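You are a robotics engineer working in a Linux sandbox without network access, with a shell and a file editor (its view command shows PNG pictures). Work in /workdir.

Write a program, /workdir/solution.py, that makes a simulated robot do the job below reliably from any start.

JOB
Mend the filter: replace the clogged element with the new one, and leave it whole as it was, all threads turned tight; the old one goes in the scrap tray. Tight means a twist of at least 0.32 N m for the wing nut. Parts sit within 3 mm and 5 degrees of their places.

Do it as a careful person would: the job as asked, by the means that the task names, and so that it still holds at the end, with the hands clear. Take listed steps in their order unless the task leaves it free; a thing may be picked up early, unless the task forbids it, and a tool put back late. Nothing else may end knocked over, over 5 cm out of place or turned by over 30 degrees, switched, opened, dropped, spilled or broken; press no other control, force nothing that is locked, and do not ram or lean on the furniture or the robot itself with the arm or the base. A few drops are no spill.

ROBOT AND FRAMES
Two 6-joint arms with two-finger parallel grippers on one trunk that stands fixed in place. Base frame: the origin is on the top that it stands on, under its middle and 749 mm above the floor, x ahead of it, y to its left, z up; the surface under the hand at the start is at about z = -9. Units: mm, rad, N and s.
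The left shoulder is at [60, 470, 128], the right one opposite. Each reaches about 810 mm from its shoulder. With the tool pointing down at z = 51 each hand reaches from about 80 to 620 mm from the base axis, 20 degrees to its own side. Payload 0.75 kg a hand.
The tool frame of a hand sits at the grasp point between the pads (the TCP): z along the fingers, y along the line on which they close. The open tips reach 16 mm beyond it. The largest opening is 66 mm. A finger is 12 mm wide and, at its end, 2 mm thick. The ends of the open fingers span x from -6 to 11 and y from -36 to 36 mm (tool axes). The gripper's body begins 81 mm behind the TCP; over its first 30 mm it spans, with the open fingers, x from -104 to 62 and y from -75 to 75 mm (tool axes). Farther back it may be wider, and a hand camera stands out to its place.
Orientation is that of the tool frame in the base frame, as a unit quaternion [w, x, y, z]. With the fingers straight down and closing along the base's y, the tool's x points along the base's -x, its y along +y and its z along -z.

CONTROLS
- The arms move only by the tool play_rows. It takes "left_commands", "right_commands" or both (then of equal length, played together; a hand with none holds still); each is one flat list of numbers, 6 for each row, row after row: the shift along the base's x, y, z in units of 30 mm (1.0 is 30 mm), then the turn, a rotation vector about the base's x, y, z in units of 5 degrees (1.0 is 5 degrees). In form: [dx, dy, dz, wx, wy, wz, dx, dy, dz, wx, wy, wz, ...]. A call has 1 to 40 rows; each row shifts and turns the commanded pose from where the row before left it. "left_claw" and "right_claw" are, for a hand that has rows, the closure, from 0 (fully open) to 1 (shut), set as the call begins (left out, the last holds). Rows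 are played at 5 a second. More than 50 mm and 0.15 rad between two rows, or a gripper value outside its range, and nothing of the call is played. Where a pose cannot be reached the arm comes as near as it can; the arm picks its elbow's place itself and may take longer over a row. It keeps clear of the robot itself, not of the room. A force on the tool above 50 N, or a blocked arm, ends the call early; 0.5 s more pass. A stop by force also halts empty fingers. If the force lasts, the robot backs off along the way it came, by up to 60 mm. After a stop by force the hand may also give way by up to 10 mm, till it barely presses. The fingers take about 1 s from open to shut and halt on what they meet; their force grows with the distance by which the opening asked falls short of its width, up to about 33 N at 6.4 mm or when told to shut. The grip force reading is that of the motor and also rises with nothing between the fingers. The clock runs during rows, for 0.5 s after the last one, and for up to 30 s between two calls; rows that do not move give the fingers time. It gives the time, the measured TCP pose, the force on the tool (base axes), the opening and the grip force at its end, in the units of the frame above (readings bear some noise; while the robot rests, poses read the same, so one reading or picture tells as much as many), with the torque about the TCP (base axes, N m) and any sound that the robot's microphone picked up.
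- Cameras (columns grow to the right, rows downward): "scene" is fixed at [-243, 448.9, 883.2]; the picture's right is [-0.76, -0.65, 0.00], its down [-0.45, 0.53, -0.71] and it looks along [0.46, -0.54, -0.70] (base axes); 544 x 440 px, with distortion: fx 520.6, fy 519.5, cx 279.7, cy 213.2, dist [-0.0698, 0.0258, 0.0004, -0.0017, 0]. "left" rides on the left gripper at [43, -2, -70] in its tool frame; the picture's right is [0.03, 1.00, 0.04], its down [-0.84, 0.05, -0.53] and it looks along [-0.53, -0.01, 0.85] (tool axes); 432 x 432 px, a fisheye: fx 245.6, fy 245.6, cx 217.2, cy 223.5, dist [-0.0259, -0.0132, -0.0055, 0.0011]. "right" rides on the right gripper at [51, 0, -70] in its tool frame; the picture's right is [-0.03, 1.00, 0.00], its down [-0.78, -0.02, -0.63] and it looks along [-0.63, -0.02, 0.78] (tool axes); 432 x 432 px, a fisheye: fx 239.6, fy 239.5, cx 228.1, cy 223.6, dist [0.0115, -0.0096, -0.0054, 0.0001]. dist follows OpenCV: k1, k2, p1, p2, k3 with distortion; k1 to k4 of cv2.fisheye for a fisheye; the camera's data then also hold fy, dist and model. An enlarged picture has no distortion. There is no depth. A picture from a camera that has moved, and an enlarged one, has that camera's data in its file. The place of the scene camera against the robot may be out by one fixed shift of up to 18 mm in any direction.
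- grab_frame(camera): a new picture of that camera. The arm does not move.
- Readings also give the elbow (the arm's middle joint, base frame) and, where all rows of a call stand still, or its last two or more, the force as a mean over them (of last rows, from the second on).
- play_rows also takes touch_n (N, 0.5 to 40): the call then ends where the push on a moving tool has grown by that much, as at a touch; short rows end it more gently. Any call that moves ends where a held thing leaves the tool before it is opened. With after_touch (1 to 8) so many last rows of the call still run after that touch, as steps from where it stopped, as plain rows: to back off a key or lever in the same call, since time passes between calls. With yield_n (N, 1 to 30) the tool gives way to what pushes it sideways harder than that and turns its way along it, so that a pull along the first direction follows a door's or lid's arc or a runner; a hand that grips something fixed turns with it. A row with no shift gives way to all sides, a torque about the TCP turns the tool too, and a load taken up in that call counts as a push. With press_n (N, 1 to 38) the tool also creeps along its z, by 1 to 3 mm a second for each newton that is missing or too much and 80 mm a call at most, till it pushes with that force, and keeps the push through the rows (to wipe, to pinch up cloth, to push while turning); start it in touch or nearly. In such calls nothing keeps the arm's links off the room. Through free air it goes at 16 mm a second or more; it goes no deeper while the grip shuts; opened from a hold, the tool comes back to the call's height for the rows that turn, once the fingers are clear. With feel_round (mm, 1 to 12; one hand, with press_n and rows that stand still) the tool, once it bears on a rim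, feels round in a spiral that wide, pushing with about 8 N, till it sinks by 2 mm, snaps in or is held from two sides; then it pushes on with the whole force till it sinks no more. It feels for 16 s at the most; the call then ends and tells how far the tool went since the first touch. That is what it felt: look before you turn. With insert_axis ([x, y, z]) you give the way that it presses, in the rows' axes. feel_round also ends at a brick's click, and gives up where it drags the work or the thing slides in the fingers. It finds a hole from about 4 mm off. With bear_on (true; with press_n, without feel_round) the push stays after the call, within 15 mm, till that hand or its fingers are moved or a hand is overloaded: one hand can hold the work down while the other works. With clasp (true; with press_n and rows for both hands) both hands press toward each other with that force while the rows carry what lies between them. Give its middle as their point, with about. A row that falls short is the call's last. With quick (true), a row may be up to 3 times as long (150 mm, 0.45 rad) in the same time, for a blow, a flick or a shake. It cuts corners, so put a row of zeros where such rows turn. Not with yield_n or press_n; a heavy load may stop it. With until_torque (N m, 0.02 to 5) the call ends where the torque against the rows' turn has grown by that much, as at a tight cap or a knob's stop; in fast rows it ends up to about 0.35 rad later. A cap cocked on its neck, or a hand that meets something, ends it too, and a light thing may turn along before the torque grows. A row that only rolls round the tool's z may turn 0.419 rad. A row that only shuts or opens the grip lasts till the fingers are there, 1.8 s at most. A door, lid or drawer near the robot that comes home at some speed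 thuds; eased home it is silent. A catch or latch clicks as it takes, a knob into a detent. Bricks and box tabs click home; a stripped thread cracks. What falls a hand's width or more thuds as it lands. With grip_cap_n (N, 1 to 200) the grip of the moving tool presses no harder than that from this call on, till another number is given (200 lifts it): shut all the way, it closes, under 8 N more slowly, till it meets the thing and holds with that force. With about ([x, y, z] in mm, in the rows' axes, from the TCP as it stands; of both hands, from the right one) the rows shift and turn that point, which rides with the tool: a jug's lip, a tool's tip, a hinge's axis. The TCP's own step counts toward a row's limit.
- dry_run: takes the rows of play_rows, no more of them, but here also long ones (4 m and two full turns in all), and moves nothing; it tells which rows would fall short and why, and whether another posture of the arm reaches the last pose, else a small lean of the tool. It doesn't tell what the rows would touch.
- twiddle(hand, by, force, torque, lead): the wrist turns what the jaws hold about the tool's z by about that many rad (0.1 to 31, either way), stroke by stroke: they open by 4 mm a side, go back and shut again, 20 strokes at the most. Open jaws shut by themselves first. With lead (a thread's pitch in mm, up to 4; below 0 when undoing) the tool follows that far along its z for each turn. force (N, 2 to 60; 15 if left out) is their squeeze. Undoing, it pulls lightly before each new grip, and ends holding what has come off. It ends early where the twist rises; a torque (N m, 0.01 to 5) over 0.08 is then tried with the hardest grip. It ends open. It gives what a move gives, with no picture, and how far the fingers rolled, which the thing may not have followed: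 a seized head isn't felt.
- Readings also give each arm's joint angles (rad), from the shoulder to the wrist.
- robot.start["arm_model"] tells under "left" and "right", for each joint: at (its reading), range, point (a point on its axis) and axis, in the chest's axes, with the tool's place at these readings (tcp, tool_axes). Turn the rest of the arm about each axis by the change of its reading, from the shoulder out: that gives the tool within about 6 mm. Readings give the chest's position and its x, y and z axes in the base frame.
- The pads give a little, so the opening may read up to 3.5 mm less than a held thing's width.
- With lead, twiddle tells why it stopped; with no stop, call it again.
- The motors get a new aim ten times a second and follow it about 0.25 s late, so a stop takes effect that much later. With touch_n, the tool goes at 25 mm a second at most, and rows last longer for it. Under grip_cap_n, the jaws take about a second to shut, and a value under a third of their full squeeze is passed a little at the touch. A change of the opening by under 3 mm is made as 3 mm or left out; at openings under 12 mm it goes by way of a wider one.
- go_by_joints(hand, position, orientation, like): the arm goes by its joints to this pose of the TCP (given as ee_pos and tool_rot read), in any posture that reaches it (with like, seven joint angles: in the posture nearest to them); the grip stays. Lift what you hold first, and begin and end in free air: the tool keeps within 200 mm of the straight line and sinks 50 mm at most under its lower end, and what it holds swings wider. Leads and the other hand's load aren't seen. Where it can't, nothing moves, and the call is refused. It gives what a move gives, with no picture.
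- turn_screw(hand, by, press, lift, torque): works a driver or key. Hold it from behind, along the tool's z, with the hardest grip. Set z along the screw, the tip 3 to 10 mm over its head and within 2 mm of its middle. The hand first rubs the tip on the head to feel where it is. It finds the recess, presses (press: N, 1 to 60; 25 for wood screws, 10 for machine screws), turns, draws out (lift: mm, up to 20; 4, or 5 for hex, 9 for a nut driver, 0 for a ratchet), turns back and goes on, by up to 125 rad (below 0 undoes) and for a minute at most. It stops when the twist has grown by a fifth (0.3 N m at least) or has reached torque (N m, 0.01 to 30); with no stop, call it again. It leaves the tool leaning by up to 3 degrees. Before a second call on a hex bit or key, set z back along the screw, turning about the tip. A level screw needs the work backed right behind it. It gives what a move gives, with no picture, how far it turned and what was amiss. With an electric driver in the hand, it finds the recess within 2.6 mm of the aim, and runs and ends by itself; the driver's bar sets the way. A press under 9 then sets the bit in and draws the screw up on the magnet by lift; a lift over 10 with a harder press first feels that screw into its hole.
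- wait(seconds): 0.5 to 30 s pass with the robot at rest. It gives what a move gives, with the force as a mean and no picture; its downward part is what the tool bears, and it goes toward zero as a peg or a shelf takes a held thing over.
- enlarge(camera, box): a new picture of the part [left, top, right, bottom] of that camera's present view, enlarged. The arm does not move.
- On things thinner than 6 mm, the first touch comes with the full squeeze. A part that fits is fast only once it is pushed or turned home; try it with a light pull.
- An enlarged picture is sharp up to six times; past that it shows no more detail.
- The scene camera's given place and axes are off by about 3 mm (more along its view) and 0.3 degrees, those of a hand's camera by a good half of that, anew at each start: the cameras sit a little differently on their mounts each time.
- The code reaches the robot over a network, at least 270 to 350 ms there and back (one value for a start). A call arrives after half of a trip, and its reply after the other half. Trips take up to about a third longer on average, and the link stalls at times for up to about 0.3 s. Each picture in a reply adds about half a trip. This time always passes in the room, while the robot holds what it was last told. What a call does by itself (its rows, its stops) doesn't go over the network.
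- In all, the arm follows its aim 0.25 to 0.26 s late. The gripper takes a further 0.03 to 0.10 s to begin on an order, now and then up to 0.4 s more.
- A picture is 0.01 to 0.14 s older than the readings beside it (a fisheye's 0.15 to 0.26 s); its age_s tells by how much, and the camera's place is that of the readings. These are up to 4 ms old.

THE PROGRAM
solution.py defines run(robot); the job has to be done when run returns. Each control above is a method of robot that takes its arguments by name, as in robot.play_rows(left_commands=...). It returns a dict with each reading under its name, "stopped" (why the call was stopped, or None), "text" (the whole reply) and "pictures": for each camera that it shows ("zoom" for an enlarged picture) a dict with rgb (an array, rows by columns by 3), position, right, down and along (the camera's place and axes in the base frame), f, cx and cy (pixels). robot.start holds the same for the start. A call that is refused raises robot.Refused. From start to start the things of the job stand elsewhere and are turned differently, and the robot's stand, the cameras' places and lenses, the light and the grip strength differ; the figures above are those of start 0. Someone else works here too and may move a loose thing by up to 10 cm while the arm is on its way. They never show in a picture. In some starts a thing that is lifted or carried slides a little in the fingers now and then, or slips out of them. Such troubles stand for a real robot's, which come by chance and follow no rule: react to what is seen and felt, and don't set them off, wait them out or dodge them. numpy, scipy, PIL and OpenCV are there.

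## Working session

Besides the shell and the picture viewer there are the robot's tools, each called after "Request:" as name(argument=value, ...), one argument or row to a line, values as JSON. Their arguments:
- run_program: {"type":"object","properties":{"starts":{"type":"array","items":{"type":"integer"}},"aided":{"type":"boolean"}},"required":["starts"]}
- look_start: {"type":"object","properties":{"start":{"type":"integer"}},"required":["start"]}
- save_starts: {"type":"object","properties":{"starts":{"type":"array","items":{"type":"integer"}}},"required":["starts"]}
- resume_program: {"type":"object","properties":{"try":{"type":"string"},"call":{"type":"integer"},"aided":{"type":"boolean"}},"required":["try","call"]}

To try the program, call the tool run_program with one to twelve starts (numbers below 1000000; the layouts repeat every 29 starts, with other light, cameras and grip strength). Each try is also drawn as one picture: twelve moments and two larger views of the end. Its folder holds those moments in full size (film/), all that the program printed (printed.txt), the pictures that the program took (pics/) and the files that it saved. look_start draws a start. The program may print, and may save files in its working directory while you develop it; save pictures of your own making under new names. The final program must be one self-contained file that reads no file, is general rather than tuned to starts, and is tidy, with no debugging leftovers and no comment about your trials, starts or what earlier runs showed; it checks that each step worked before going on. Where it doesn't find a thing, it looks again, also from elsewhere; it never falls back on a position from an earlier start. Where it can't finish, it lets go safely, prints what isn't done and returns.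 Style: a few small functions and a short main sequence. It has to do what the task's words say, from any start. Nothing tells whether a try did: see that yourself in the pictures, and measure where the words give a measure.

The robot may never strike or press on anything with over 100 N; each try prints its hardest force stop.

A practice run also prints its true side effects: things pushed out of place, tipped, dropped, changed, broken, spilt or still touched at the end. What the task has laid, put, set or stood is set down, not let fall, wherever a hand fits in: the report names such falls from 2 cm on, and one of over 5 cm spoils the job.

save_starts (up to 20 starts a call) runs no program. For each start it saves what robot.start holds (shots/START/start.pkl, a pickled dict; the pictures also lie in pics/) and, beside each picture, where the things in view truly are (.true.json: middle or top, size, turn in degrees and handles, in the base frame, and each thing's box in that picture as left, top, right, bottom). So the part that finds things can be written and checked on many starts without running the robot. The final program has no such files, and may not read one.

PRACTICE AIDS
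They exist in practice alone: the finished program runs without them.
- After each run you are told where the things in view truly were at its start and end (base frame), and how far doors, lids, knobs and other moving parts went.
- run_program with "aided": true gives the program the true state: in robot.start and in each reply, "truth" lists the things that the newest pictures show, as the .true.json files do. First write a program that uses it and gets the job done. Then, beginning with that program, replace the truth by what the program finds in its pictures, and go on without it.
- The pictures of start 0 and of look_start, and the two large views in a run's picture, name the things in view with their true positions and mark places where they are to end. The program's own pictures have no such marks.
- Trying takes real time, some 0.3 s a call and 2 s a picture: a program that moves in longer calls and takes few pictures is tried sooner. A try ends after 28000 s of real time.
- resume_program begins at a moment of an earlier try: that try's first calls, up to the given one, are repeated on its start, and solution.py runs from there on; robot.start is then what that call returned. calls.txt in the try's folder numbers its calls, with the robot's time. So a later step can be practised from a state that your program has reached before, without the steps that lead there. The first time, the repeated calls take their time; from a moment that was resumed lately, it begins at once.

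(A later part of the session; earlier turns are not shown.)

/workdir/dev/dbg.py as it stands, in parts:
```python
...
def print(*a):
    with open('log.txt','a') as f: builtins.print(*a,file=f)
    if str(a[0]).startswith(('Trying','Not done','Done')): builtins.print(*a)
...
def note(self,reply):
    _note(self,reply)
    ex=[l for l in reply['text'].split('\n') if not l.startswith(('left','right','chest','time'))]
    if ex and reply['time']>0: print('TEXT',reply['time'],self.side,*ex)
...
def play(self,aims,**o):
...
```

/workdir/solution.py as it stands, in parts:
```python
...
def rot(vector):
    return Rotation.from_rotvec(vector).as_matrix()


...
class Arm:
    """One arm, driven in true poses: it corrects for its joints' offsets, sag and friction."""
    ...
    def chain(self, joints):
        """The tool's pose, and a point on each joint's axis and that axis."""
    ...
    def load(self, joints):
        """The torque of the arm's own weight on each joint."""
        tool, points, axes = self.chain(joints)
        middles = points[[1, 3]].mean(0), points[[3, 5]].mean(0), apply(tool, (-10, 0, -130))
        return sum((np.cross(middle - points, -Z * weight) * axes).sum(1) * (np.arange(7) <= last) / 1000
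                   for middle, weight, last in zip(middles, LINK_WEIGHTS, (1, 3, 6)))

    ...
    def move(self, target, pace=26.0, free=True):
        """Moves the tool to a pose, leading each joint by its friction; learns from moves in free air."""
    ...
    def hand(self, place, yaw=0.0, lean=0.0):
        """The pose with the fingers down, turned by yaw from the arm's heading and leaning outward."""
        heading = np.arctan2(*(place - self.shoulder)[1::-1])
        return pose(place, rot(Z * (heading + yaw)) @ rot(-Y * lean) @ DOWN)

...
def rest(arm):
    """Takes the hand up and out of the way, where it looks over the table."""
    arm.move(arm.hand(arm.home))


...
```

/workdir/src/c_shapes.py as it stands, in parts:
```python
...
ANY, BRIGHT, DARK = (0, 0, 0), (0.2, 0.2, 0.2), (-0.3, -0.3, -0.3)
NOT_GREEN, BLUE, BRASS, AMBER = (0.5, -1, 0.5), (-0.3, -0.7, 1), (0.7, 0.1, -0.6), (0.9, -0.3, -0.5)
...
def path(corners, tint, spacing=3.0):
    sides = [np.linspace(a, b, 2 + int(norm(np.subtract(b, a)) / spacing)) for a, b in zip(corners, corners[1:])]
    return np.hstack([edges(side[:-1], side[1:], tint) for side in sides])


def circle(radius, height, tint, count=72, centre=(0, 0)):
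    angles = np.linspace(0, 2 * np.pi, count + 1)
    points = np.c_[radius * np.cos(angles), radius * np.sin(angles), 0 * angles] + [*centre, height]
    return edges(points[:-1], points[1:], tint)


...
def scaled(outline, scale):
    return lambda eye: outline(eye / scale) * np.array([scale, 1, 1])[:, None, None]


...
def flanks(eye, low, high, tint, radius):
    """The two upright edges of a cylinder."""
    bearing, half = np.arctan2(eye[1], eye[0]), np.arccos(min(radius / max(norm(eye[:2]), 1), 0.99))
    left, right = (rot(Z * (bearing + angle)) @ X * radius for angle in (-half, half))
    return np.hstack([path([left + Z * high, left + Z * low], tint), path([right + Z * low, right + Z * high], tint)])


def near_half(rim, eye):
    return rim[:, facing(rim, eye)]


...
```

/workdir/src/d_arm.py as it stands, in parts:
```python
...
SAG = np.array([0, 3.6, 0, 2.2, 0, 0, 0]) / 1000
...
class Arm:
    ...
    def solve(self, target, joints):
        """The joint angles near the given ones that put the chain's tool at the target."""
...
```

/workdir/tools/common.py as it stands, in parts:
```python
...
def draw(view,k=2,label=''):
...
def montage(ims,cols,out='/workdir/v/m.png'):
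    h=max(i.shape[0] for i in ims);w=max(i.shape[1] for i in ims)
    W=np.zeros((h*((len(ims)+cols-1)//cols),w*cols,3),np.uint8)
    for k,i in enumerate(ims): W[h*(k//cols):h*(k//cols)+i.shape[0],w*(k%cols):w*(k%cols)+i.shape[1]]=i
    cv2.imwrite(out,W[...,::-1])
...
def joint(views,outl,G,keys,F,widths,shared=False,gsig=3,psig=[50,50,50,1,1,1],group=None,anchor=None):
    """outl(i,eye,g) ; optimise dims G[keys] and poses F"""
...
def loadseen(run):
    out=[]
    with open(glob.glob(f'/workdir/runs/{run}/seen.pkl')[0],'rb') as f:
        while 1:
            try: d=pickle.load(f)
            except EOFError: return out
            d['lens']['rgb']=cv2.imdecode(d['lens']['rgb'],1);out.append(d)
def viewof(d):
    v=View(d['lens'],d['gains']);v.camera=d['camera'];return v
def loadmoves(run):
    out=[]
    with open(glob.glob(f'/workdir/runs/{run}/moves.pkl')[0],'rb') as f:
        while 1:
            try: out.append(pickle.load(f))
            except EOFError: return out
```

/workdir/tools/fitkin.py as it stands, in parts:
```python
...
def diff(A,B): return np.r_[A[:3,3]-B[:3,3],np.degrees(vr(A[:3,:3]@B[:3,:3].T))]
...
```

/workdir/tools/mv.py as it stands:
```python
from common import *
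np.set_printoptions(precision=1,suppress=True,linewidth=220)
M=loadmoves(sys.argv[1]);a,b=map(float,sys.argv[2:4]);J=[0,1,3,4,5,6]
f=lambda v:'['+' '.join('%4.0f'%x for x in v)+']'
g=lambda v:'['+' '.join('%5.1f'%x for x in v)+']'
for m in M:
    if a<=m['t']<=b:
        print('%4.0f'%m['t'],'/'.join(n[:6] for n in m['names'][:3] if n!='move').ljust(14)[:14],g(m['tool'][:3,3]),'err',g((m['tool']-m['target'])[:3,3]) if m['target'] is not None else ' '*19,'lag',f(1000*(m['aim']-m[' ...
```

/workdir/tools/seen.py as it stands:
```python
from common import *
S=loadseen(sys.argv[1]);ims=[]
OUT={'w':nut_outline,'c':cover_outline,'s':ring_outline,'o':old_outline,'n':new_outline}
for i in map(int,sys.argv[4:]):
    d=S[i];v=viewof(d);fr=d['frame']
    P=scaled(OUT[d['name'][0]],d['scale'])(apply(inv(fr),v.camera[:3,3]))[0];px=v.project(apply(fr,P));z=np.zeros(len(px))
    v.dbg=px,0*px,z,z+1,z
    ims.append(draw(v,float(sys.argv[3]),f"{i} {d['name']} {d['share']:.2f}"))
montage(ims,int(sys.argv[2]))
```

```bash
cd /workdir/tools; python3 seen.py 017_start2 4 0.9 9 10 11 12 22 24 25 32; cut -c1-130 ../runs/017_start2/log.txt | sed -n 5,27p; python3 mv.py 017_start28 335 375
```

```text
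    see1 wing nut 0.91 d [-0.1 -0.4  0.9] seat [-0.1 -0.4  0.9] tilt [0.1 0.2] hand [-1.3  1.1 57.9]
  off t103 [-2.2  0.2 20.1] q7 -1.64 lag -0.003 Fz 5.4 T -0.16 w 17.8
    see2 wing nut 0.72 d [-1.7  0.   0.6] seat [-1.9 -0.4  1.5] tilt [0.6 0.2] hand [ 0.6  0.1 18.6]
  off t123 [-1.9 -0.4 24. ] q7 -1.63 lag -0.002 Fz -3.6 T -0.09 w 16.3
    see3 wing nut 0.74 d [-0.1 -0.1  0.2] seat [-1.9 -0.5  1.7] tilt [0.5 0. ] hand [ 0.1  0.1 22.3]
  off t146 [-2.4  0.1 24.8] q7 -1.63 lag -0.000 Fz 0.5 T -0.19 w 16.2
    see4 wing nut 0.70 d [-0.1  0.2  0.6] seat [-2.  -0.3  2.3] tilt [ 0.2 -0. ] hand [ 0.6  0.  22.5]
  off t165 [-0.9 -0.7 24.8] q7 -1.63 lag 0.000 Fz 0.5 T -0.13 w 16.5
    see5 wing nut 0.75 d [0.1 0.1 0.8] seat [-1.9 -0.3  3.2] tilt [ 0.5 -0.1] hand [-1.   0.  21.6]
  off t187 [-1.5 -0.4 23.8] q7 -1.63 lag 0.001 Fz 1.1 T -0.16 w 17.1
    see6 wing nut 0.68 d [ 0.1 -0.1  0.7] seat [-1.8 -0.3  3.8] tilt [ 0.4 -0.1] hand [-0.2  0.  19.9]
  off t206 [-1.6 -0.3 25. ] q7 -1.63 lag -0.003 Fz 0.8 T -0.14 w 17.1
    see7 wing nut 0.76 d [-0.2 -0.   0.6] seat [-2.  -0.4  4.5] tilt [ 0.6 -0.1] hand [-0.2  0.1 20.6]
  off t225 [-1.6 -0.2 25.5] q7 -1.63 lag -0.003 Fz -0.2 T -0.15 w 17.1
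    see8 wing nut 0.71 d [0.2 0.2 0.7] seat [-1.8 -0.2  5.2] tilt [0.3 0.1] hand [-0.1  0.  20.3]
  off t246 [-1.4 -0.5 28.4] q7 -1.64 lag 0.003 Fz -1.8 T -0.17 w 16.2
    see9 wing nut 0.73 d [-0.  -0.2  0.6] seat [-1.9 -0.4  5.8] tilt [ 0.3 -0.1] hand [-0.2  0.  22.6]
  off t266 [-0.9 -0.6 28.5] q7 -1.64 lag -0.003 Fz 0.5 T -0.16 w 16.2
    see10 wing nut 0.76 d [-0.2  0.1  0.4] seat [-2.1 -0.3  6.2] tilt [ 0.6 -0.1] hand [-1.1  0.  22.3]
  off t287 [ 0.  -1.3 30.7] q7 -1.63 lag -0.003 Fz -3.1 T -0.12 w 15.6
    see11 wing nut 0.75 d [ 0.3 -0.1  0.8] seat [-1.7 -0.4  7. ] tilt [ 0.6 -0.2] hand [-1.9 -0.  23.7]
TEXT 289.6 right stopped in row 3 (right hand): the held thing left the tool; the commanded pose is now the measured one
Trying again: the right arm was stopped: stopped in row 3 (right hand): the held thing left the tool; the commanded pose is now th
 337 roll/grip_n/un [314.5  29.6 145.4] err                     lag [  -1    8  -20   -4   15   -3] b [  -1    6  -20    1   14    0] F [   1   -3    0] 59.3
 339 settle/grip_n  [317.9  31.9 145.6] err [  1.9   1.6   0.3] lag [  -0   18  -26   -3   15    0] b [  -1    6  -20    1   14    0] F [  -6    8   -3] 59.3
 340 settle/grip_n  [316.4  30.5 145.6] err [  0.4   0.2   0.3] lag [   7   18  -20   -0   14    1] b [   2    7  -20    0   14    0] F [  -1    1    0] 59.3
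 342 claw/seize/gri [315.5  30.5 145.3] err                     lag [   7   18  -22   -4   14    1] b [   2    7  -20    1   14    1] F [  -2    5    0] 14.6
 348 roll/unscre/tr [315.5  30.5 146.1] err                     lag [   4   17  -18    3    9    5] b [   2    7  -20    1   14    1] F [   1   -2    3] 14.6
 350 rise/lift_n    [315.5  30.4 146.2] err [ -0.0  -0.1  -3.9] lag [   2   -0  -25    1   15   -0] b [   2    7  -20    1   14    1] F [  -7   12  -14] 14.6
 351 rise/let_go    [315.5  30.4 146.2] err [ -0.0   0.0  -0.0] lag [   3    7  -19   -1   13    1] b [   2    7  -20    1   14    1] F [  -7   11  -10] 14.6
 353 claw/let_go/un [315.6  30.1 146.2] err                     lag [   2    4  -14   -0    9    3] b [   2    7  -20    1   14    1] F [   1   -3    0] 59.0
 359 roll/grip_n/un [314.8  30.6 146.3] err                     lag [   2    5  -15   -2    6  -10] b [   2    7  -20    1   14    1] F [   0   -1   -1] 59.0
 361 settle/grip_n  [315.1  28.8 146.2] err [ -1.0  -1.5  -0.0] lag [  -5   -5  -11    0   12   -2] b [   2    7  -20    1   14    1] F [   8  -13    2] 59.0
 362 settle/grip_n  [316.6  30.4 146.4] err [  0.6   0.1   0.2] lag [  -5   -7   -7    2    9    4] b [   1    6  -18   -0   14    2] F [   8  -13    2] 59.0
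 364 claw/seize/gri [316.4  30.8 146.3] err                     lag [  -5   -7   -8    3    7    4] b [   0    5  -15    2   11    0] F [   5   -9   -0] 14.6
 370 roll/unscre/tr [315.0  30.2 146.6] err                     lag [  -5   -3  -12   -5   11    3] b [   0    5  -15    2   11    0] F [   6  -11    1] 14.5
 372 rise/lift_n    [314.6  30.7 150.4] err [ -0.4   0.5  -0.3] lag [  -0    4  -21    3    9   -4] b [   0    5  -15    2   11    0] F [  -4    4   -4] 14.5
 373 rise/lift_n    [314.5  31.2 155.7] err [ -0.2   0.5   0.3] lag [   0    5  -21    3   10    1] b [   0    5  -15    2   11    0] F [  -3    5   -5] 14.5
```

View /workdir/v/m.png

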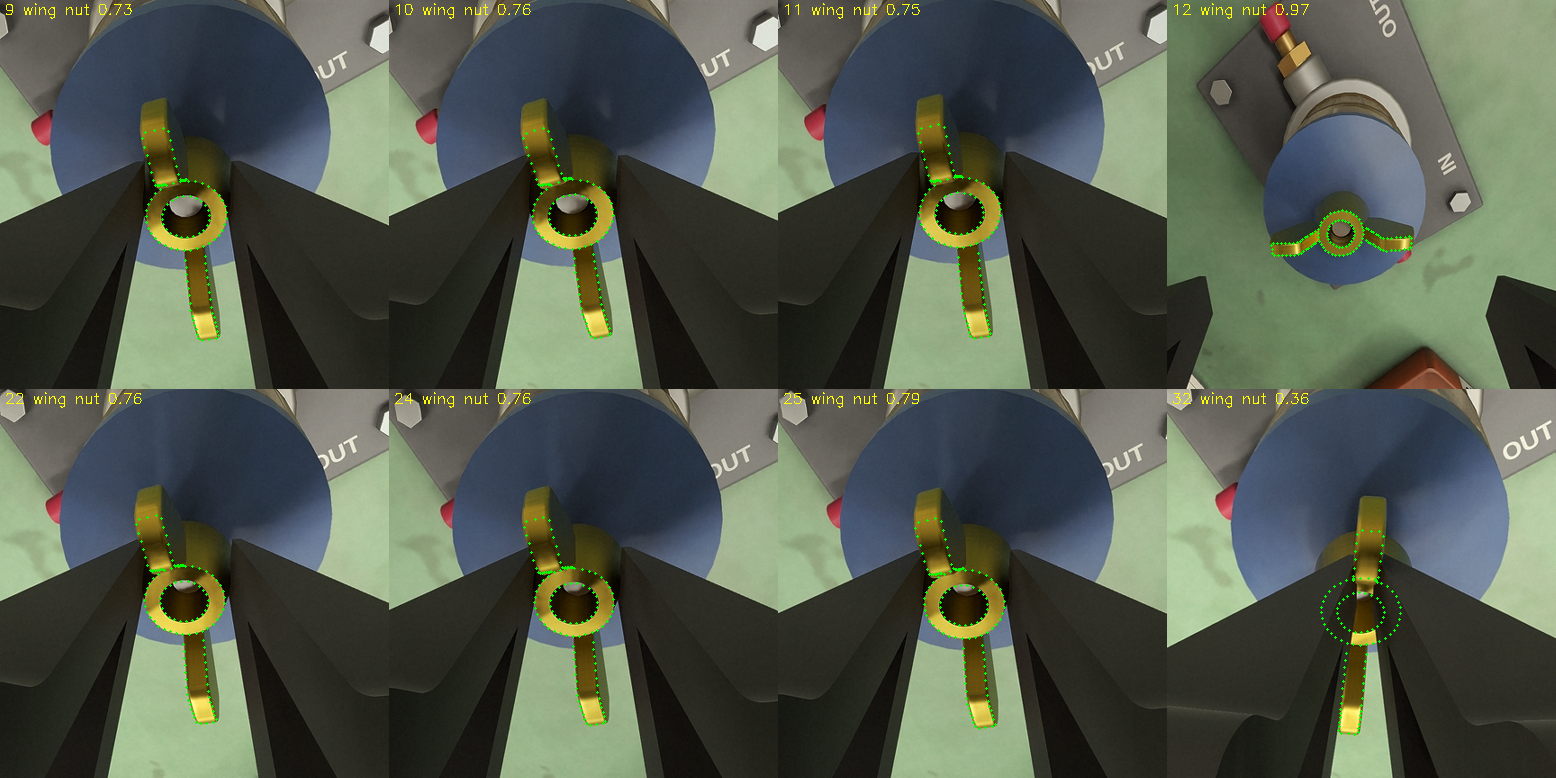

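```bash
cd /workdir/tools; cat > fr.py <<'E'
from common import *
for run in sys.argv[1:]:
    M=loadmoves(run)
    stops=[float(l.split()[1]) for l in open(f'/workdir/runs/{run}/log.txt') if l.startswith('TEXT') and 'stopped' in l]
    for side in ('left','right'):
        L=[m for m in M if m['side']==side and m['free'] and m['t']<min(stops+[1e9])-1]
        if len(L)<12: continue
        out=[]
        for j in (0,1,3,4,5,6):
            K=[m for m in L if abs(m['q'][j]-m['q0'][j])>.004 and m['leads'][-1][j]*(m['q'][j]-m['q0'][j])>0]
            y=np.array([1000*(m['aim'][j]-m['q'][j]+SAG[j]*m['load'][j]) for m in K])
            A=np.array([[1,np.sign(m['leads'][-1][j]),np.cos(m['q'][6]),np.sin(m['q'][6])] for m in K])
            c=np.linalg.solve(A.T@A+np.diag([0,0,.3,.3]),A.T@y);out.append('j%d b%5.1f f%5.1f c%4.0f s%4.0f r%4.1f'%(j+1,*c,np.std(y-A@c)))
        print(run[4:],side[0],len(L),' | '.join(out[:3]),'\n           ',' | '.join(out[3:]))
E
python3 fr.py 017_start16 017_start28 017_start2 017_start3; python3 mv.py 017_start16 610 650
```

```text
start16 l 41 j1 b  0.9 f  5.8 c  -2 s  -1 r 1.9 | j2 b  1.0 f  7.9 c  -0 s  -2 r 4.6 | j4 b -1.9 f  5.5 c   4 s   9 r 5.9 
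            j5 b -0.2 f  1.0 c   4 s  -8 r 3.0 | j6 b -0.7 f  1.6 c  -4 s  -4 r 5.1 | j7 b  0.6 f  2.8 c  -3 s   3 r 3.8
start16 r 60 j1 b  4.2 f  5.3 c  -4 s  -3 r 2.9 | j2 b  3.5 f  6.9 c  -0 s  -1 r 3.2 | j4 b-10.6 f  6.6 c  -1 s  -1 r 4.1 
            j5 b  2.1 f  0.3 c   2 s   0 r 2.3 | j6 b  6.6 f  1.6 c  -0 s  -1 r 2.9 | j7 b -1.3 f  2.4 c  -8 s  -8 r 7.7
start28 l 197 j1 b  1.3 f  3.8 c  -2 s  -1 r 2.7 | j2 b  7.8 f 10.0 c  -4 s   2 r 5.9 | j4 b-15.3 f  7.7 c   1 s  -0 r 7.7 
            j5 b  0.5 f  0.8 c  -1 s  -1 r 1.8 | j6 b  9.3 f  0.3 c  -2 s   0 r 5.4 | j7 b -1.5 f  3.3 c   0 s  -3 r 3.8
start28 r 21 j1 b  0.6 f  4.8 c  -3 s   1 r 2.0 | j2 b 17.6 f  9.8 c -11 s   2 r 5.7 | j4 b-29.5 f 12.6 c  11 s  -1 r 6.6 
            j5 b -0.6 f  1.0 c   0 s  -3 r 2.7 | j6 b 15.7 f  4.4 c  -6 s  -1 r 3.1 | j7 b -1.5 f  3.9 c  -4 s   3 r 2.8
start2 r 33 j1 b -0.3 f  5.1 c   2 s   1 r 3.0 | j2 b  7.5 f 12.6 c   2 s   3 r 3.4 | j4 b -8.6 f  7.7 c   1 s  -3 r 5.5 
            j5 b  0.9 f  0.7 c  -3 s   0 r 1.6 | j6 b -0.4 f  2.0 c  -1 s   4 r 2.8 | j7 b  6.9 f  3.9 c   1 s   2 r 3.1
start3 r 39 j1 b -0.4 f  3.2 c  -1 s   2 r 1.9 | j2 b  0.1 f  7.9 c   1 s  -1 r 3.0 | j4 b-14.6 f  8.1 c   1 s   0 r 3.0 
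            j5 b  1.0 f -0.1 c   1 s  -1 r 1.6 | j6 b 12.0 f  0.9 c  -2 s  -4 r 2.7 | j7 b -0.4 f  3.2 c   1 s   7 r 3.7
 610 travel/reloca  [229.2 -132.5 208.6] err [  1.0   1.5   2.0] lag [  -2   15   -9    7   -7    3] b [  -3   -2    3    4  -10   -2] F [  -5   17   -6] 66.0
 618 travel/overvi  [249.4 351.6 328.4] err [ -0.8  -0.9  -1.6] lag [ -13   -1  -17    5    5   -5] b [  -2    1    0    6   -9   -3] F [   0   -2   -3] 66.0
 620 travel/overvi  [251.6 351.4 327.4] err [  1.4  -1.1  -2.6] lag [  -8    9  -15    3    2    8] b [  -5    5   -5    7   -4   -1] F [  -5    1   -7] 66.0
 628 travel/pick    [228.9 -128.2 189.5] err [  1.7   0.4   3.6] lag [   5   14   -5    5   -6   -7] b [  -4    2   -7    5   -1    1] F [  -4   16   -4] 66.0
 630 travel/pick    [229.1 -129.3 161.5] err [  1.9  -0.7   5.1] lag [   6   13   16    2  -15    3] b [  -2    3   -3    4   -4   -0] F [   1   -2    3] 66.0
 633 travel/pick    [227.3 -128.5 111.9] err [  0.4   0.1  -3.8] lag [   4    7    8    8  -11   -2] b [  -1    3    2    4   -9    4] F [  -2   11   -1] 66.0
 635 settle/pick    [226.8 -129.7 112.0] err [  0.3  -1.0  -2.7] lag [  -1  -16    9    7   -5  -11] b [  -1   -0    2    6   -9   -1] F [   3  -11   -2] 66.0
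 636 settle/pick    [226.8 -129.5 114.6] err [  0.3  -0.8  -0.0] lag [  -1  -13    0    7    4  -12] b [  -1   -3    3    6   -7   -3] F [   4  -16   -1] 66.0
 638 settle/pick    [226.6 -127.7 113.5] err [  0.1   1.0  -1.1] lag [  -1   -3   -6    6   -3  -11] b [  -1   -3    1    6   -2   -5] F [  -2    6   -3] 66.0
 639 settle/pick    [227.2 -129.5 116.2] err [  0.7  -0.8   1.6] lag [  -1   -3   -2    8   -3   -5] b [  -1   -3    0    6   -4   -5] F [   1    0   -1] 66.0
 641 settle/pick    [226.8 -129.1 115.8] err [  0.3  -0.4   1.2] lag [  -0   -3   11    9   -3   -5] b [  -1   -3    2    7   -3   -5] F [   0   -0    0] 66.0
 642 settle/pick    [226.8 -129.2 115.8] err [  0.3  -0.5   1.2] lag [  -0   -3   13    7   -7   -5] b [  -1   -3    3    7   -4   -5] F [   3   -8    2] 66.0
 644 settle/pick    [226.8 -129.2 115.8] err [  0.3  -0.5   1.2] lag [  -0   -3   15    6   -8   -6] b [  -0   -3    6    7   -5   -5] F [   3   -8    1] 66.0
 645 settle/pick    [226.5 -128.0 112.4] err [ -0.0   0.7  -2.2] lag [   0   -3    6    7   -2   -7] b [  -0   -3    8    7   -6   -5] F [   4  -11    2] 66.0
 646 settle/pick    [226.5 -127.1 112.0] err [ -0.1   1.6  -2.7] lag [   0   -2  -10    8    1  -12] b [  -0   -3    4    7   -3   -6] F [   0   -0   -2] 66.0
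 648 settle/pick    [226.5 -127.3 113.1] err [ -0.0   1.4  -1.6] lag [   0   -3   -8   10   -5   -6] b [   0   -3   -0    7   -2   -6] F [  -1    6   -4] 66.0
 649 settle/pick    [227.4 -128.8 116.2] err [  0.9  -0.1   1.6] lag [   0   -3   -3   14   -9  -10] b [   0   -3   -2    8   -4   -6] F [  -2    8   -3] 66.0
```

```bash
cd /workdir; cat > dev/e7.py <<'E'

def sync(arm,aim):
    T=arm.chain(aim)[0];x,y,z,w=Rotation.from_matrix(T[:3,:3]).as_quat()
    t=arm.reply['time'];b=arm.tool
    r=arm.robot.go_by_joints(hand=arm.side,position=T[:3,3].tolist(),orientation=[w,x,y,z],like=aim.tolist())
    arm.note(r);arm.aim=aim
    builtins.print('sync',arm.side,'dt',round(r['time']-t,1),'moved',(arm.tool-b)[:3,3],'lag',1000*(aim-arm.joints+SAG*arm.load(arm.joints)),[l for l in r['text'].split('\n') if not l.startswith(('left','right','chest','time'))])
    b=arm.tool;arm.play([aim]*3);builtins.print('   after zero rows',(arm.tool-b)[:3,3])
def run(robot):
    arms = [Arm(robot, side) for side in ("left", "right")]
    rng=np.random.default_rng(0)
    for arm in arms:
        if arm.side=='left':
            try: arm.play([arm.aim+np.eye(7)[6]*k*.1+np.eye(7)[3]*k*.01 for k in range(1,8)],touch_n=.5)
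            except Trouble as e: builtins.print(e)
        sync(arm,arm.joints-SAG*arm.load(arm.joints))
        rest(arm)
        for k in range(26):
            p=arm.shoulder*[1,1,0]+rot(Z*-np.sign(arm.shoulder[1])*rng.uniform(0,.9))@X*rng.uniform(260,430)+Z*rng.uniform(230,300)
            arm.move(arm.hand(p,rng.uniform(-2,2)))
        rest(arm)
E
cat src/*.py dev/dbg.py dev/e7.py > solution.py
```

```text
(no output)
```

Request:
run_program(
  starts=[28,2],
)

```text
start 28: the program ran to its end; ended at 253 s after 62 calls; force stops 0; side effects: none; picture: runs/018_start28/film.png
truly, at the start (base frame, mm): new element middle [233.0, -32.0, 21.0], turned 75.0 degrees; sight ring middle [317.0, 29.0, 94.0], turned -89.0 degrees; filter cover middle [317.0, 29.0, 113.0], turned -89.0 degrees; wing nut middle [317.0, 29.0, 131.0], turned -89.0 degrees; clogged element middle [317.0, 29.0, 54.0], turned -89.0 degrees; scrap tray top [164.0, 268.0, -3.0], turned -119.0 degrees; scrap tray middle [164.0, 268.0, 10.0], turned -119.0 degrees; leaflet middle [519.0, -3.0, 136.0], turned -97.0 degrees; test oil bottle middle [639.0, -531.0, 108.0], turned -107.0 degrees
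truly, at the end (base frame, mm): new element middle [233.0, -32.0, 21.0], turned 75.0 degrees; sight ring middle [317.0, 29.0, 94.0], turned -89.0 degrees; filter cover middle [317.0, 29.0, 113.0], turned -89.0 degrees; wing nut middle [317.0, 29.0, 131.0], turned -89.0 degrees; clogged element middle [317.0, 29.0, 54.0], turned -89.0 degrees; scrap tray top [164.0, 268.0, -3.0], turned -119.0 degrees; scrap tray middle [164.0, 268.0, 10.0], turned -119.0 degrees
the left arm was stopped: stopped in row 1 (left hand): the force on the tool changed by as much as was asked; the commanded pose now lies on the row's line, as far along as the tool got
sync left dt 1.0 moved [0. 0. 0.] lag [ 0.  0.  0. -0.  0.  0.  0.] []
   after zero rows [0. 0. 0.]
sync right dt 123.0 moved [-0.3 -0.   0. ] lag [ 0.  -0.3 -0.   0.2 -0.  -1.9  0. ] []
   after zero rows [0. 0. 0.]

start 2: the program ran to its end; ended at 257 s after 62 calls; force stops 0; side effects: none; picture: runs/018_start2/film.png
truly, at the start (base frame, mm): new element middle [353.0, -245.0, 26.0], turned -103.0 degrees; sight ring middle [302.0, -66.0, 107.0], turned -89.0 degrees; filter cover middle [302.0, -66.0, 128.0], turned -89.0 degrees; wing nut middle [302.0, -66.0, 150.0], turned -176.0 degrees; clogged element middle [302.0, -66.0, 63.0], turned -89.0 degrees; scrap tray top [356.0, 195.0, -1.0], turned -75.0 degrees; scrap tray middle [356.0, 195.0, 12.0], turned -75.0 degrees; leaflet middle [610.0, -15.0, 123.0], turned -94.0 degrees
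truly, at the end (base frame, mm): new element middle [353.0, -245.0, 26.0], turned -103.0 degrees; sight ring middle [302.0, -66.0, 107.0], turned -89.0 degrees; filter cover middle [302.0, -66.0, 128.0], turned -89.0 degrees; wing nut middle [302.0, -66.0, 150.0], turned -176.0 degrees; clogged element middle [302.0, -66.0, 63.0], turned -89.0 degrees; scrap tray top [356.0, 195.0, -1.0], turned -75.0 degrees; scrap tray middle [356.0, 195.0, 12.0], turned -75.0 degrees
the left arm was stopped: stopped in row 1 (left hand): the force on the tool changed by as much as was asked; the commanded pose now lies on the row's line, as far along as the tool got
sync left dt 1.1 moved [-0.1  0.1 -0. ] lag [ 0.7 -0.3 -0.   0.5 -1.9 -1.2 -0.1] []
   after zero rows [0. 0. 0.]
sync right dt 124.5 moved [-0.5 -0.2  0.7] lag [ 0.  -0.1 -0.   2.6 -1.8 -3.5  1.4] []
   after zero rows [0. 0. 0.]
```

```bash
cd /workdir/tools; sed -i "s/ and m\['t'\]<min(stops+\[1e9\])-1//" fr.py; python3 fr.py 018_start28 018_start2; cat > fr2.py <<'E'
from common import *
for run in sys.argv[1:]:
    M=loadmoves(run)
    for side in ('left','right'):
        L=[m for m in M if m['side']==side and m['free']]
        if len(L)<12: continue
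        out=[]
        for j in (0,1,3):
            K=[m for m in L if abs(m['q'][j]-m['q0'][j])>.004 and m['leads'][-1][j]*(m['q'][j]-m['q0'][j])>0]
            y=np.array([1000*(m['aim'][j]-m['q'][j]) for m in K])
            A=np.array([[1,np.sign(m['leads'][-1][j]),m['load'][j]] for m in K])
            c=np.linalg.solve(A.T@A+np.diag([0,0,.01]),A.T@y);out.append('j%d b%5.1f f%5.1f sag%5.1f r%4.1f'%(j+1,*c,np.std(y-A@c)))
        print(run[4:],side[0],len(L),' | '.join(out[:3]))
E
python3 fr2.py 018_start28 018_start2
```

```text
start28 l 28 j1 b -0.2 f  5.2 c  -1 s  -0 r 2.4 | j2 b  1.1 f  9.6 c   1 s  -0 r 2.6 | j4 b -1.6 f  8.0 c   1 s   0 r 2.9 
            j5 b  0.7 f -0.2 c  -1 s   0 r 1.5 | j6 b -0.5 f  1.0 c  -0 s   0 r 2.5 | j7 b  0.5 f  5.8 c  -2 s  -0 r 3.5
start28 r 28 j1 b -0.7 f  4.3 c   1 s   2 r 2.7 | j2 b  3.2 f  7.9 c   0 s  -0 r 2.9 | j4 b -4.2 f  8.3 c  -2 s   0 r 3.2 
            j5 b -0.4 f -0.6 c   0 s  -0 r 1.4 | j6 b  0.5 f  1.8 c   1 s   1 r 2.9 | j7 b -2.8 f  4.9 c   1 s   3 r 2.9
start2 l 28 j1 b -0.9 f  5.7 c  -1 s   0 r 2.2 | j2 b -0.2 f  8.2 c   0 s  -0 r 2.9 | j4 b  1.1 f  5.8 c   1 s  -1 r 5.2 
            j5 b -0.5 f  0.1 c   0 s  -1 r 1.4 | j6 b -0.6 f -1.1 c  -2 s   1 r 3.6 | j7 b -0.3 f  3.2 c  -0 s   3 r 3.2
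start2 r 28 j1 b  0.8 f  7.3 c   0 s   1 r 2.8 | j2 b  1.6 f  7.6 c  -1 s   1 r 3.8 | j4 b -1.5 f  7.6 c  -0 s  -2 r 4.3 
            j5 b -0.8 f -0.0 c  -0 s   0 r 1.5 | j6 b -0.9 f  0.8 c   2 s   1 r 3.6 | j7 b  2.1 f  5.9 c  -0 s   1 r 3.8
start28 l 28 j1 b -0.4 f  5.2 sag  0.0 r 2.4 | j2 b -5.1 f  7.8 sag -1.9 r 2.5 | j4 b-53.0 f  7.6 sag 14.3 r 2.8
start28 r 28 j1 b -0.5 f  4.7 sag  0.0 r 3.1 | j2 b -0.6 f  7.4 sag -2.5 r 2.9 | j4 b-58.8 f  7.8 sag 14.8 r 3.2
start2 l 28 j1 b -1.2 f  5.6 sag  0.0 r 2.3 | j2 b -1.0 f  8.0 sag -3.4 r 2.9 | j4 b-14.3 f  5.8 sag  2.7 r 5.2
start2 r 28 j1 b  0.8 f  7.4 sag  0.0 r 2.9 | j2 b  1.0 f  7.8 sag -3.6 r 3.9 | j4 b-18.1 f  7.2 sag  3.1 r 4.6
```

```bash
cd /workdir; cd tools; cat > nut2.py <<'E'
from common import *
def wing(eye,Q,t):
    Q=np.insert(np.array(Q,float),1,-t,1)
    seen=np.flatnonzero(((eye-Q[1:])*np.cross(np.diff(Q,axis=0),Y)).sum(1)>0)
    side=Q[seen[0]:seen[-1]+2]
    return path(np.vstack([side,side[::-1]*[1,-1,1]]),BRASS,1.5)
def outl0(eye,g):
    Q=[(g['x%d'%k],g['z%d'%k]) for k in range(6)]
    flip=np.array([-1,-1,1])
    other=wing(eye*flip,Q,g['t']);other[:2]*=flip
    return np.hstack([circle(g['r'],12,BRASS,36),circle(g['h'],12,np.negative(BRASS),24),near_half(circle(g['R'],g['Z'],BRASS,36),eye),wing(eye,Q,g['t']),other])
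G=dict(r=7.1,h=4.24,R=9.5,Z=0,t=1.85)
for k,(x,z) in enumerate([(7.6,13),(12.2,22),(14.5,24),(18.8,24),(21,21),(21.7,14)]): G['x%d'%k]=x;G['z%d'%k]=z
D=[]
for run in ('017_start16','017_start28','017_start2','017_start3','016_start16'):
    S=[d for d in loadseen(run) if d['name'][0]=='w' and d['share']>.6 and d['frame'][2,2]>.999]
    D+=[d for d in S if d['width']>50][:7]+[d for d in S if d['width']<50][-3:]
V=[viewof(d) for d in D];F=[d['frame'].copy() for d in D];A=[f.copy() for f in F]
outl=lambda i,eye,g: scaled(lambda e:outl0(e,g),D[i]['scale'])(eye)
joint(V,outl,G,[k for k in G if k!='z0'],F,[4,3,3,2,2,2,1.5,1.5,1.5],gsig=.3,psig=[1,1,.2,.002,.002,1],anchor=A)
print(np.mean([(f-a)[:3,3] for f,a in zip(F,A)],0))
ims=[]
for v in V[::3][:15]:
    px=v.dbg[0];c=px.mean(0);h=np.ptp(px,axis=0).max()*.62;k=160/h;im=draw(v,k)
    im=np.pad(im,((200,200),(200,200),(0,0)));x,y=(c*k+200).astype(int);ims.append(im[y-160:y+160,x-160:x+160])
montage(ims,5)
E
python3 nut2.py
```

```text
median px 0.25 {'r': 7.08, 'h': 4.38, 'R': 9.39, 'Z': -1.41, 't': 1.84, 'x0': 7.71, 'z0': 13.0, 'x1': 12.15, 'z1': 22.06, 'x2': 13.95, 'z2': 22.78, 'x3': 19.5, 'z3': 23.04, 'x4': 21.19, 'z4': 20.33, 'x5': 21.77, 'z5': 14.04}
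[0.   0.01 0.01]
```

View /workdir/v/m.png

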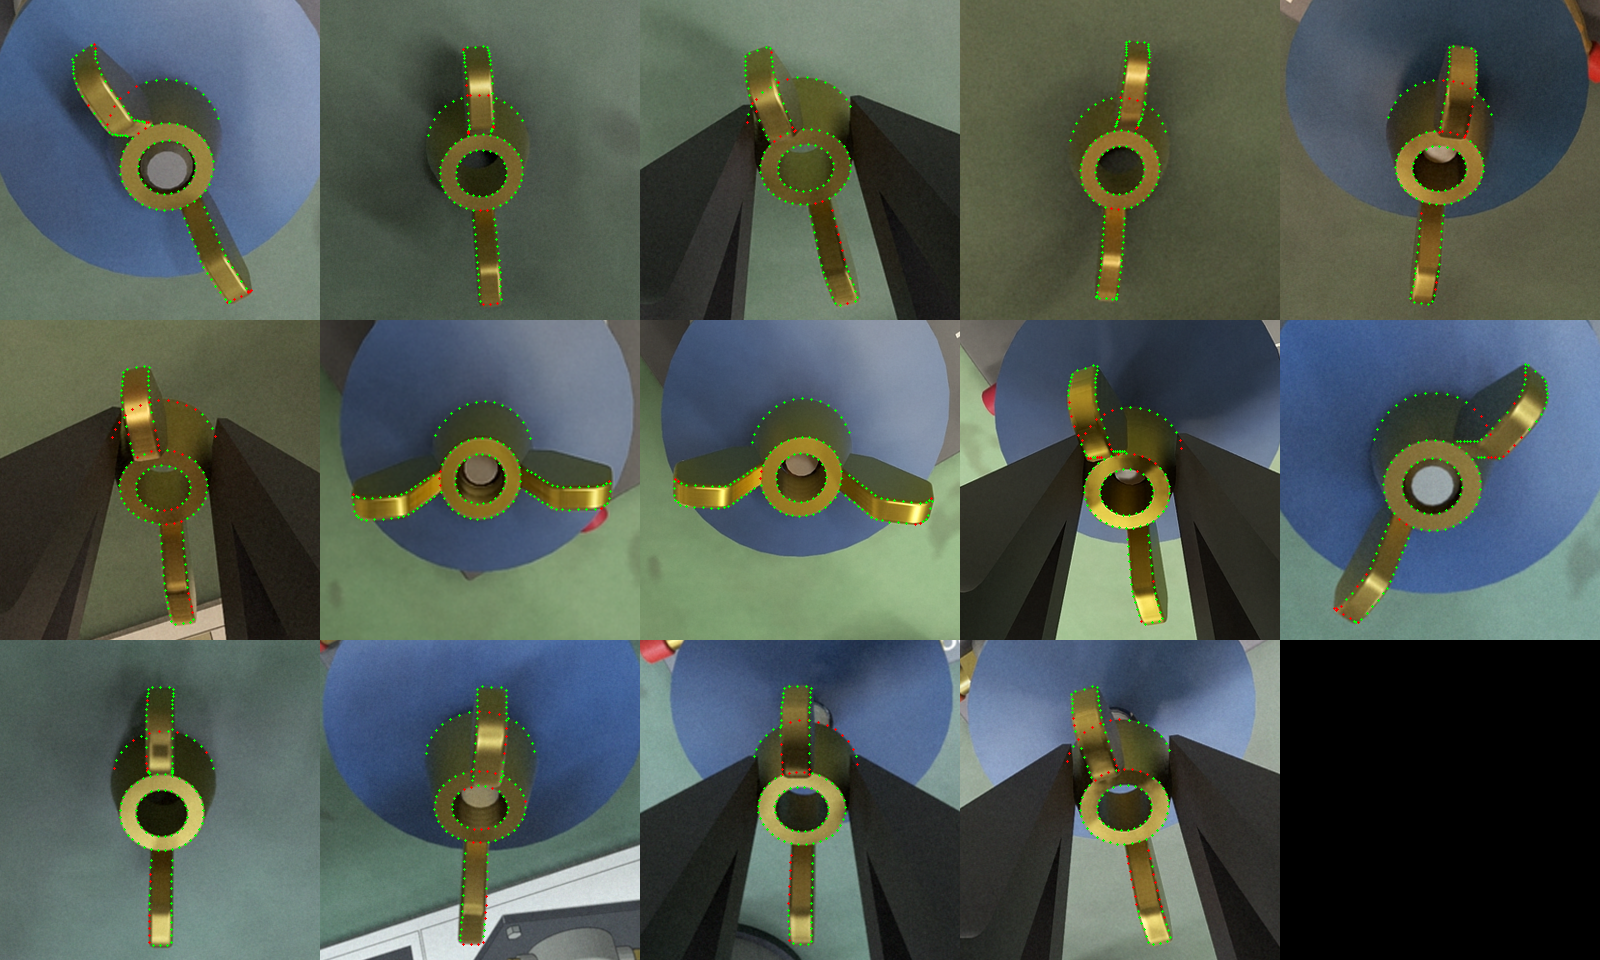

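```bash
cd /workdir/tools; cat > new2.py <<'E'
from common import *
def outl0(eye,g):
    return np.hstack([circle(29,56.7,BRIGHT,90),circle(g['h'],g['hz'],DARK,20),circle(g['a'],g['az'],BRASS,60),circle(g['b'],g['az'],np.negative(BRASS),36),near_half(circle(g['R'],g['Z'],ANY,120),eye),flanks(eye,8,46,ANY,g['F'])])
G=dict(h=4.9,hz=54,a=26.4,az=56.7,b=11,R=29,Z=0,F=28.4)
D=[]
for run in ('017_start16','017_start28','017_start2','017_start3'):
    D+=[d for d in loadseen(run) if d['name'][0]=='n' and d['share']>.6]
V=[viewof(d) for d in D];F=[(d['guess'] if d['tilt'] else d['frame']).copy() for d in D];A=[f.copy() for f in F]
outl=lambda i,eye,g: scaled(lambda e:outl0(e,g),D[i]['scale'])(eye)
joint(V,outl,G,list(G),F,[6,5,4,3,3,2,2,2,1.5,1.5,1.5],gsig=.3,psig=[1,1,.5,.004,.004,1],anchor=A)
montage([draw(v,.75) for v in V[:15]],5)
E
python3 new2.py
```

```text
median px 0.2 {'h': 5.16, 'hz': 54.69, 'a': 26.22, 'az': 57.8, 'b': 10.99, 'R': 29.1, 'Z': 2.04, 'F': 28.6}
```

View /workdir/v/m.png

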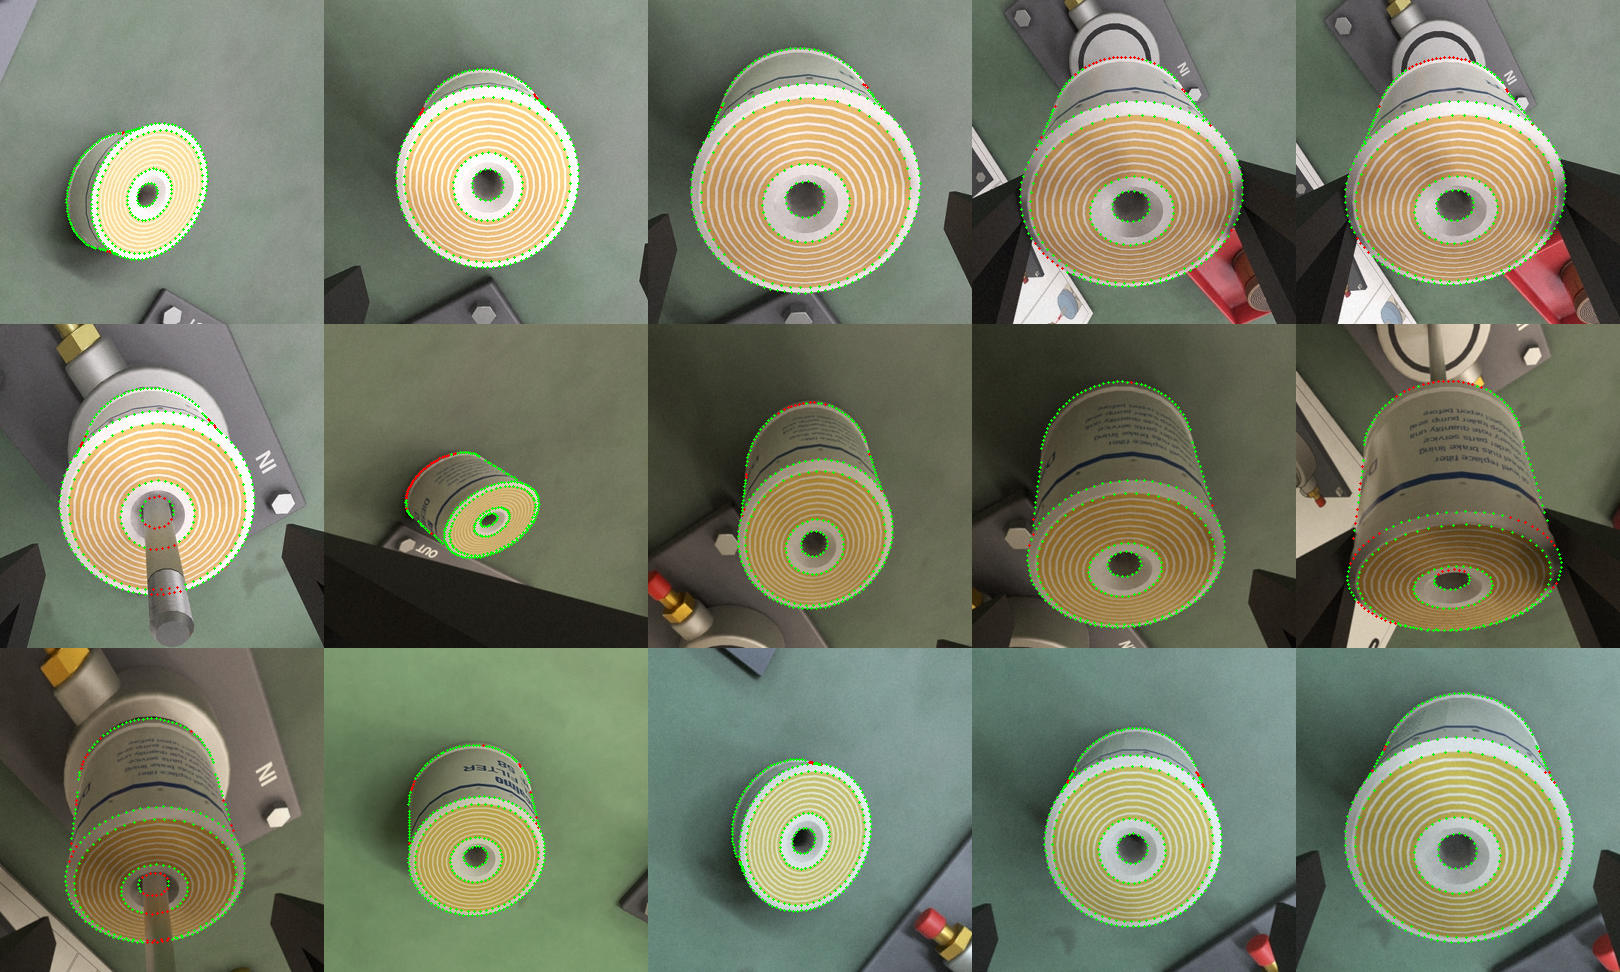

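```bash
cd /workdir/tools; python3 mv.py 017_start16 570 605; grep -B6 -A3 "^TEXT\|did not get" ../runs/017_start3/log.txt | cut -c1-150
```

```text
 571 settle/pick    [226.5 -127.0 113.0] err [ -0.2   1.6  -1.2] lag [  -2   -2   -3    3  -12    1] b [  -2   -2    4    3   -6   -1] F [  -2    6   -4] 66.0
 573 settle/pick    [226.2 -128.8 114.1] err [ -0.5  -0.2  -0.1] lag [  -3   -3   -2    5  -11    3] b [  -2   -2    3    4  -10    0] F [  -1    3   -2] 66.0
 574 lower/pick     [226.2 -127.9 108.4] err [ -0.5   0.6   0.3] lag [  -2   11    5    1  -10   -8] b [  -3   -2    3    4  -10   -2] F [   1   -7    2] 66.0
 576 lower/pick     [226.2 -128.9 107.7] err [ -0.5  -0.3   5.3] lag [  -3   17    8   -0  -10   -0] b [  -3   -2    3    4  -10   -2] F [  -0    0    3] 66.0
 578 lower/pick     [227.9 -129.0 105.9] err [  1.2  -0.4   5.2] lag [  -3   14   12   13  -12   -7] b [  -3   -2    3    4  -10   -2] F [   1   -2    4] 66.0
 579 lower/pick     [227.3 -128.5 103.9] err [  0.6   0.0   3.9] lag [  -3   13   11   13  -14  -12] b [  -3   -2    3    4  -10   -2] F [   1   -3    4] 66.0
 581 lower/pick     [227.2 -129.0 104.0] err [  0.5  -0.4   5.5] lag [  -3   16   10   10  -10   -7] b [  -3   -2    3    4  -10   -2] F [  -1   -2    3] 66.0
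 583 lower/pick     [225.7 -128.5 100.7] err [ -1.0   0.0   3.2] lag [  -2   15    4   -3   -7    5] b [  -3   -2    3    4  -10   -2] F [   0   -4    4] 66.0
 584 lower/pick     [227.0 -127.6  99.2] err [  0.2   1.0   2.8] lag [  -2   15   -7    4   -7    3] b [  -3   -2    3    4  -10   -2] F [  -3   12   -2] 66.0
 586 lower/pick     [226.5 -129.3 100.0] err [ -0.2  -0.7   4.7] lag [  -2   15   -4    1   -7   -7] b [  -3   -2    3    4  -10   -2] F [  -2    3    2] 66.0
 588 lower/pick     [226.3 -129.0  99.0] err [ -0.5  -0.4   4.1] lag [  -3   15    0    1   -3   -5] b [  -3   -2    3    4  -10   -2] F [  -2    5    1] 66.0
 590 lower/pick     [226.7 -128.5  97.9] err [ -0.0   0.1   2.7] lag [  -3   13   -4    5   -6  -10] b [  -3   -2    3    4  -10   -2] F [  -3   11   -0] 66.0
 591 lower/pick     [227.2 -129.6  98.6] err [  0.5  -1.0   4.1] lag [  -3   12    7    8   -9  -11] b [  -3   -2    3    4  -10   -2] F [  -1    4    2] 66.0
 593 lower/pick     [226.9 -128.7  95.5] err [  0.2  -0.2   1.6] lag [  -3   13    2    9    1  -10] b [  -3   -2    3    4  -10   -2] F [   1   -5    3] 66.0
 594 lower/pick     [227.0 -127.3  95.0] err [  0.3   1.3   2.1] lag [  -3   15   -8   13   -8  -12] b [  -3   -2    3    4  -10   -2] F [  -3   11   -2] 66.0
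 596 lower/pick     [226.8 -128.5  95.1] err [  0.1   0.0   3.6] lag [  -3   15   -5    8   -9  -10] b [  -3   -2    3    4  -10   -2] F [  -3    8    1] 66.0
 598 lower/pick     [226.2 -129.0  94.2] err [ -0.5  -0.4   3.5] lag [  -2   14    1    1   -6    3] b [  -3   -2    3    4  -10   -2] F [  -2    5    2] 66.0
 599 lower/pick     [226.6 -129.7  93.4] err [ -0.1  -1.1   4.7] lag [  -3   16   -0    1   -1    9] b [  -3   -2    3    4  -10   -2] F [  -1    3    3] 66.0
 601 lower/pick     [226.5 -129.8  93.2] err [ -0.2  -1.2   6.4] lag [  -3   17    4   -0   -4    8] b [  -3   -2    3    4  -10   -2] F [   0   -2    2] 66.0
 602 rise/recove    [226.6 -129.8  93.4] err [  0.1  -0.0   0.2] lag [  -2   -2    2    4   -7    1] b [  -3   -2    3    4  -10   -2] F [   2   -6    0] 66.0
 604 rise/let_go    [226.6 -129.8  93.4] err [  0.0   0.0   0.0] lag [  -3   -2    3    4  -10   -2] b [  -3   -2    3    4  -10   -2] F [   2   -7   -0] 66.0
    see15 wing nut 0.85 d [ 1.2 -4.1  3.7] seat [-158.7  -90.9 -136.5] tilt [0.5 0. ] hand [-4.3 -5.1 56.5]
plan cover right lean 0.00 cost 0.00 [ 204.8 -152.6  118.2] [ 280.  -515.    -4.5]
    see16 cover 0.96 d [-0.2 -0.1  0.4] seat [-0.2 -0.1  0.4] tilt [0.1 0. ] hand [ 3.2  0.5 89.4]
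    see17 cover 0.97 d [0.1 0.5 0.2] seat [-0.1  0.4  0.6] tilt [ 0.  -0.1] hand [ 4.5  0.1 39.4]
    lower 11.1/4 7.3/3 4.2/2 2.4/2 -0.0/2
  shut t342 [ 0.6  0.1 -0.4] q7 -0.02 lag 0.002 Fz 5.0 T 0.03 w 57.8
TEXT 344.8 right stopped in row 7 (right hand): the held thing left the tool; the commanded pose is now the measured one
Trying again: the right arm was stopped: stopped in row 7 (right hand): the held thing left the tool; the commanded pose is now the measured one
    see18 cover 1.00 d [-0.8  0.5 -0.4] seat [-0.9  0.9  0.2] tilt [-0.   0.1] hand [ 2.6  0.9 95.5]
plan cover right lean 0.00 cost 0.00 [ 203.9 -151.7  118.4] [ 280.  -515.    -4.5]
--
    see28 sight ring 0.93 d [-0.7 -1.  -0.2] seat [ 221.6 -412.8  -97.5] tilt [0.2 0.4] hand [ 2.7 -1.4 57.3]
tray [ 73. 190.] [161. 132.]
plan old element left lean 0.64 cost 0.76 [ 204.8 -152.6   32.3] [ 72.8 190.1  -0.5]
    see29 old element 0.57 d [0.4 0.  0.9] seat [0.4 0.  0.9] tilt [ 0.3 -0.4] hand [ 73.3  -0.3 104.9]
    see30 old element 0.64 d [0.6 0.1 0.5] seat [1.1 0.1 1.4] tilt [ 0.3 -0.5] hand [49.9  0.  71.3]
    lower 8.8/2 6.2/3 5.8/-0 5.8/0 6.1/1 5.5/1 6.4/3
Trying again: the fingers did not get round the old element
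    see31 old element 0.61 d [-2.   0.2 -1. ] seat [-0.9  0.4  0.4] tilt [ 0.6 -1. ] hand [101.   -2.7 145.4]
tray [ 74. 190.] [161. 132.]
plan old element left lean 0.64 cost 0.76 [ 203.9 -152.3   32.8] [ 73.8 189.5  -0.5]
```

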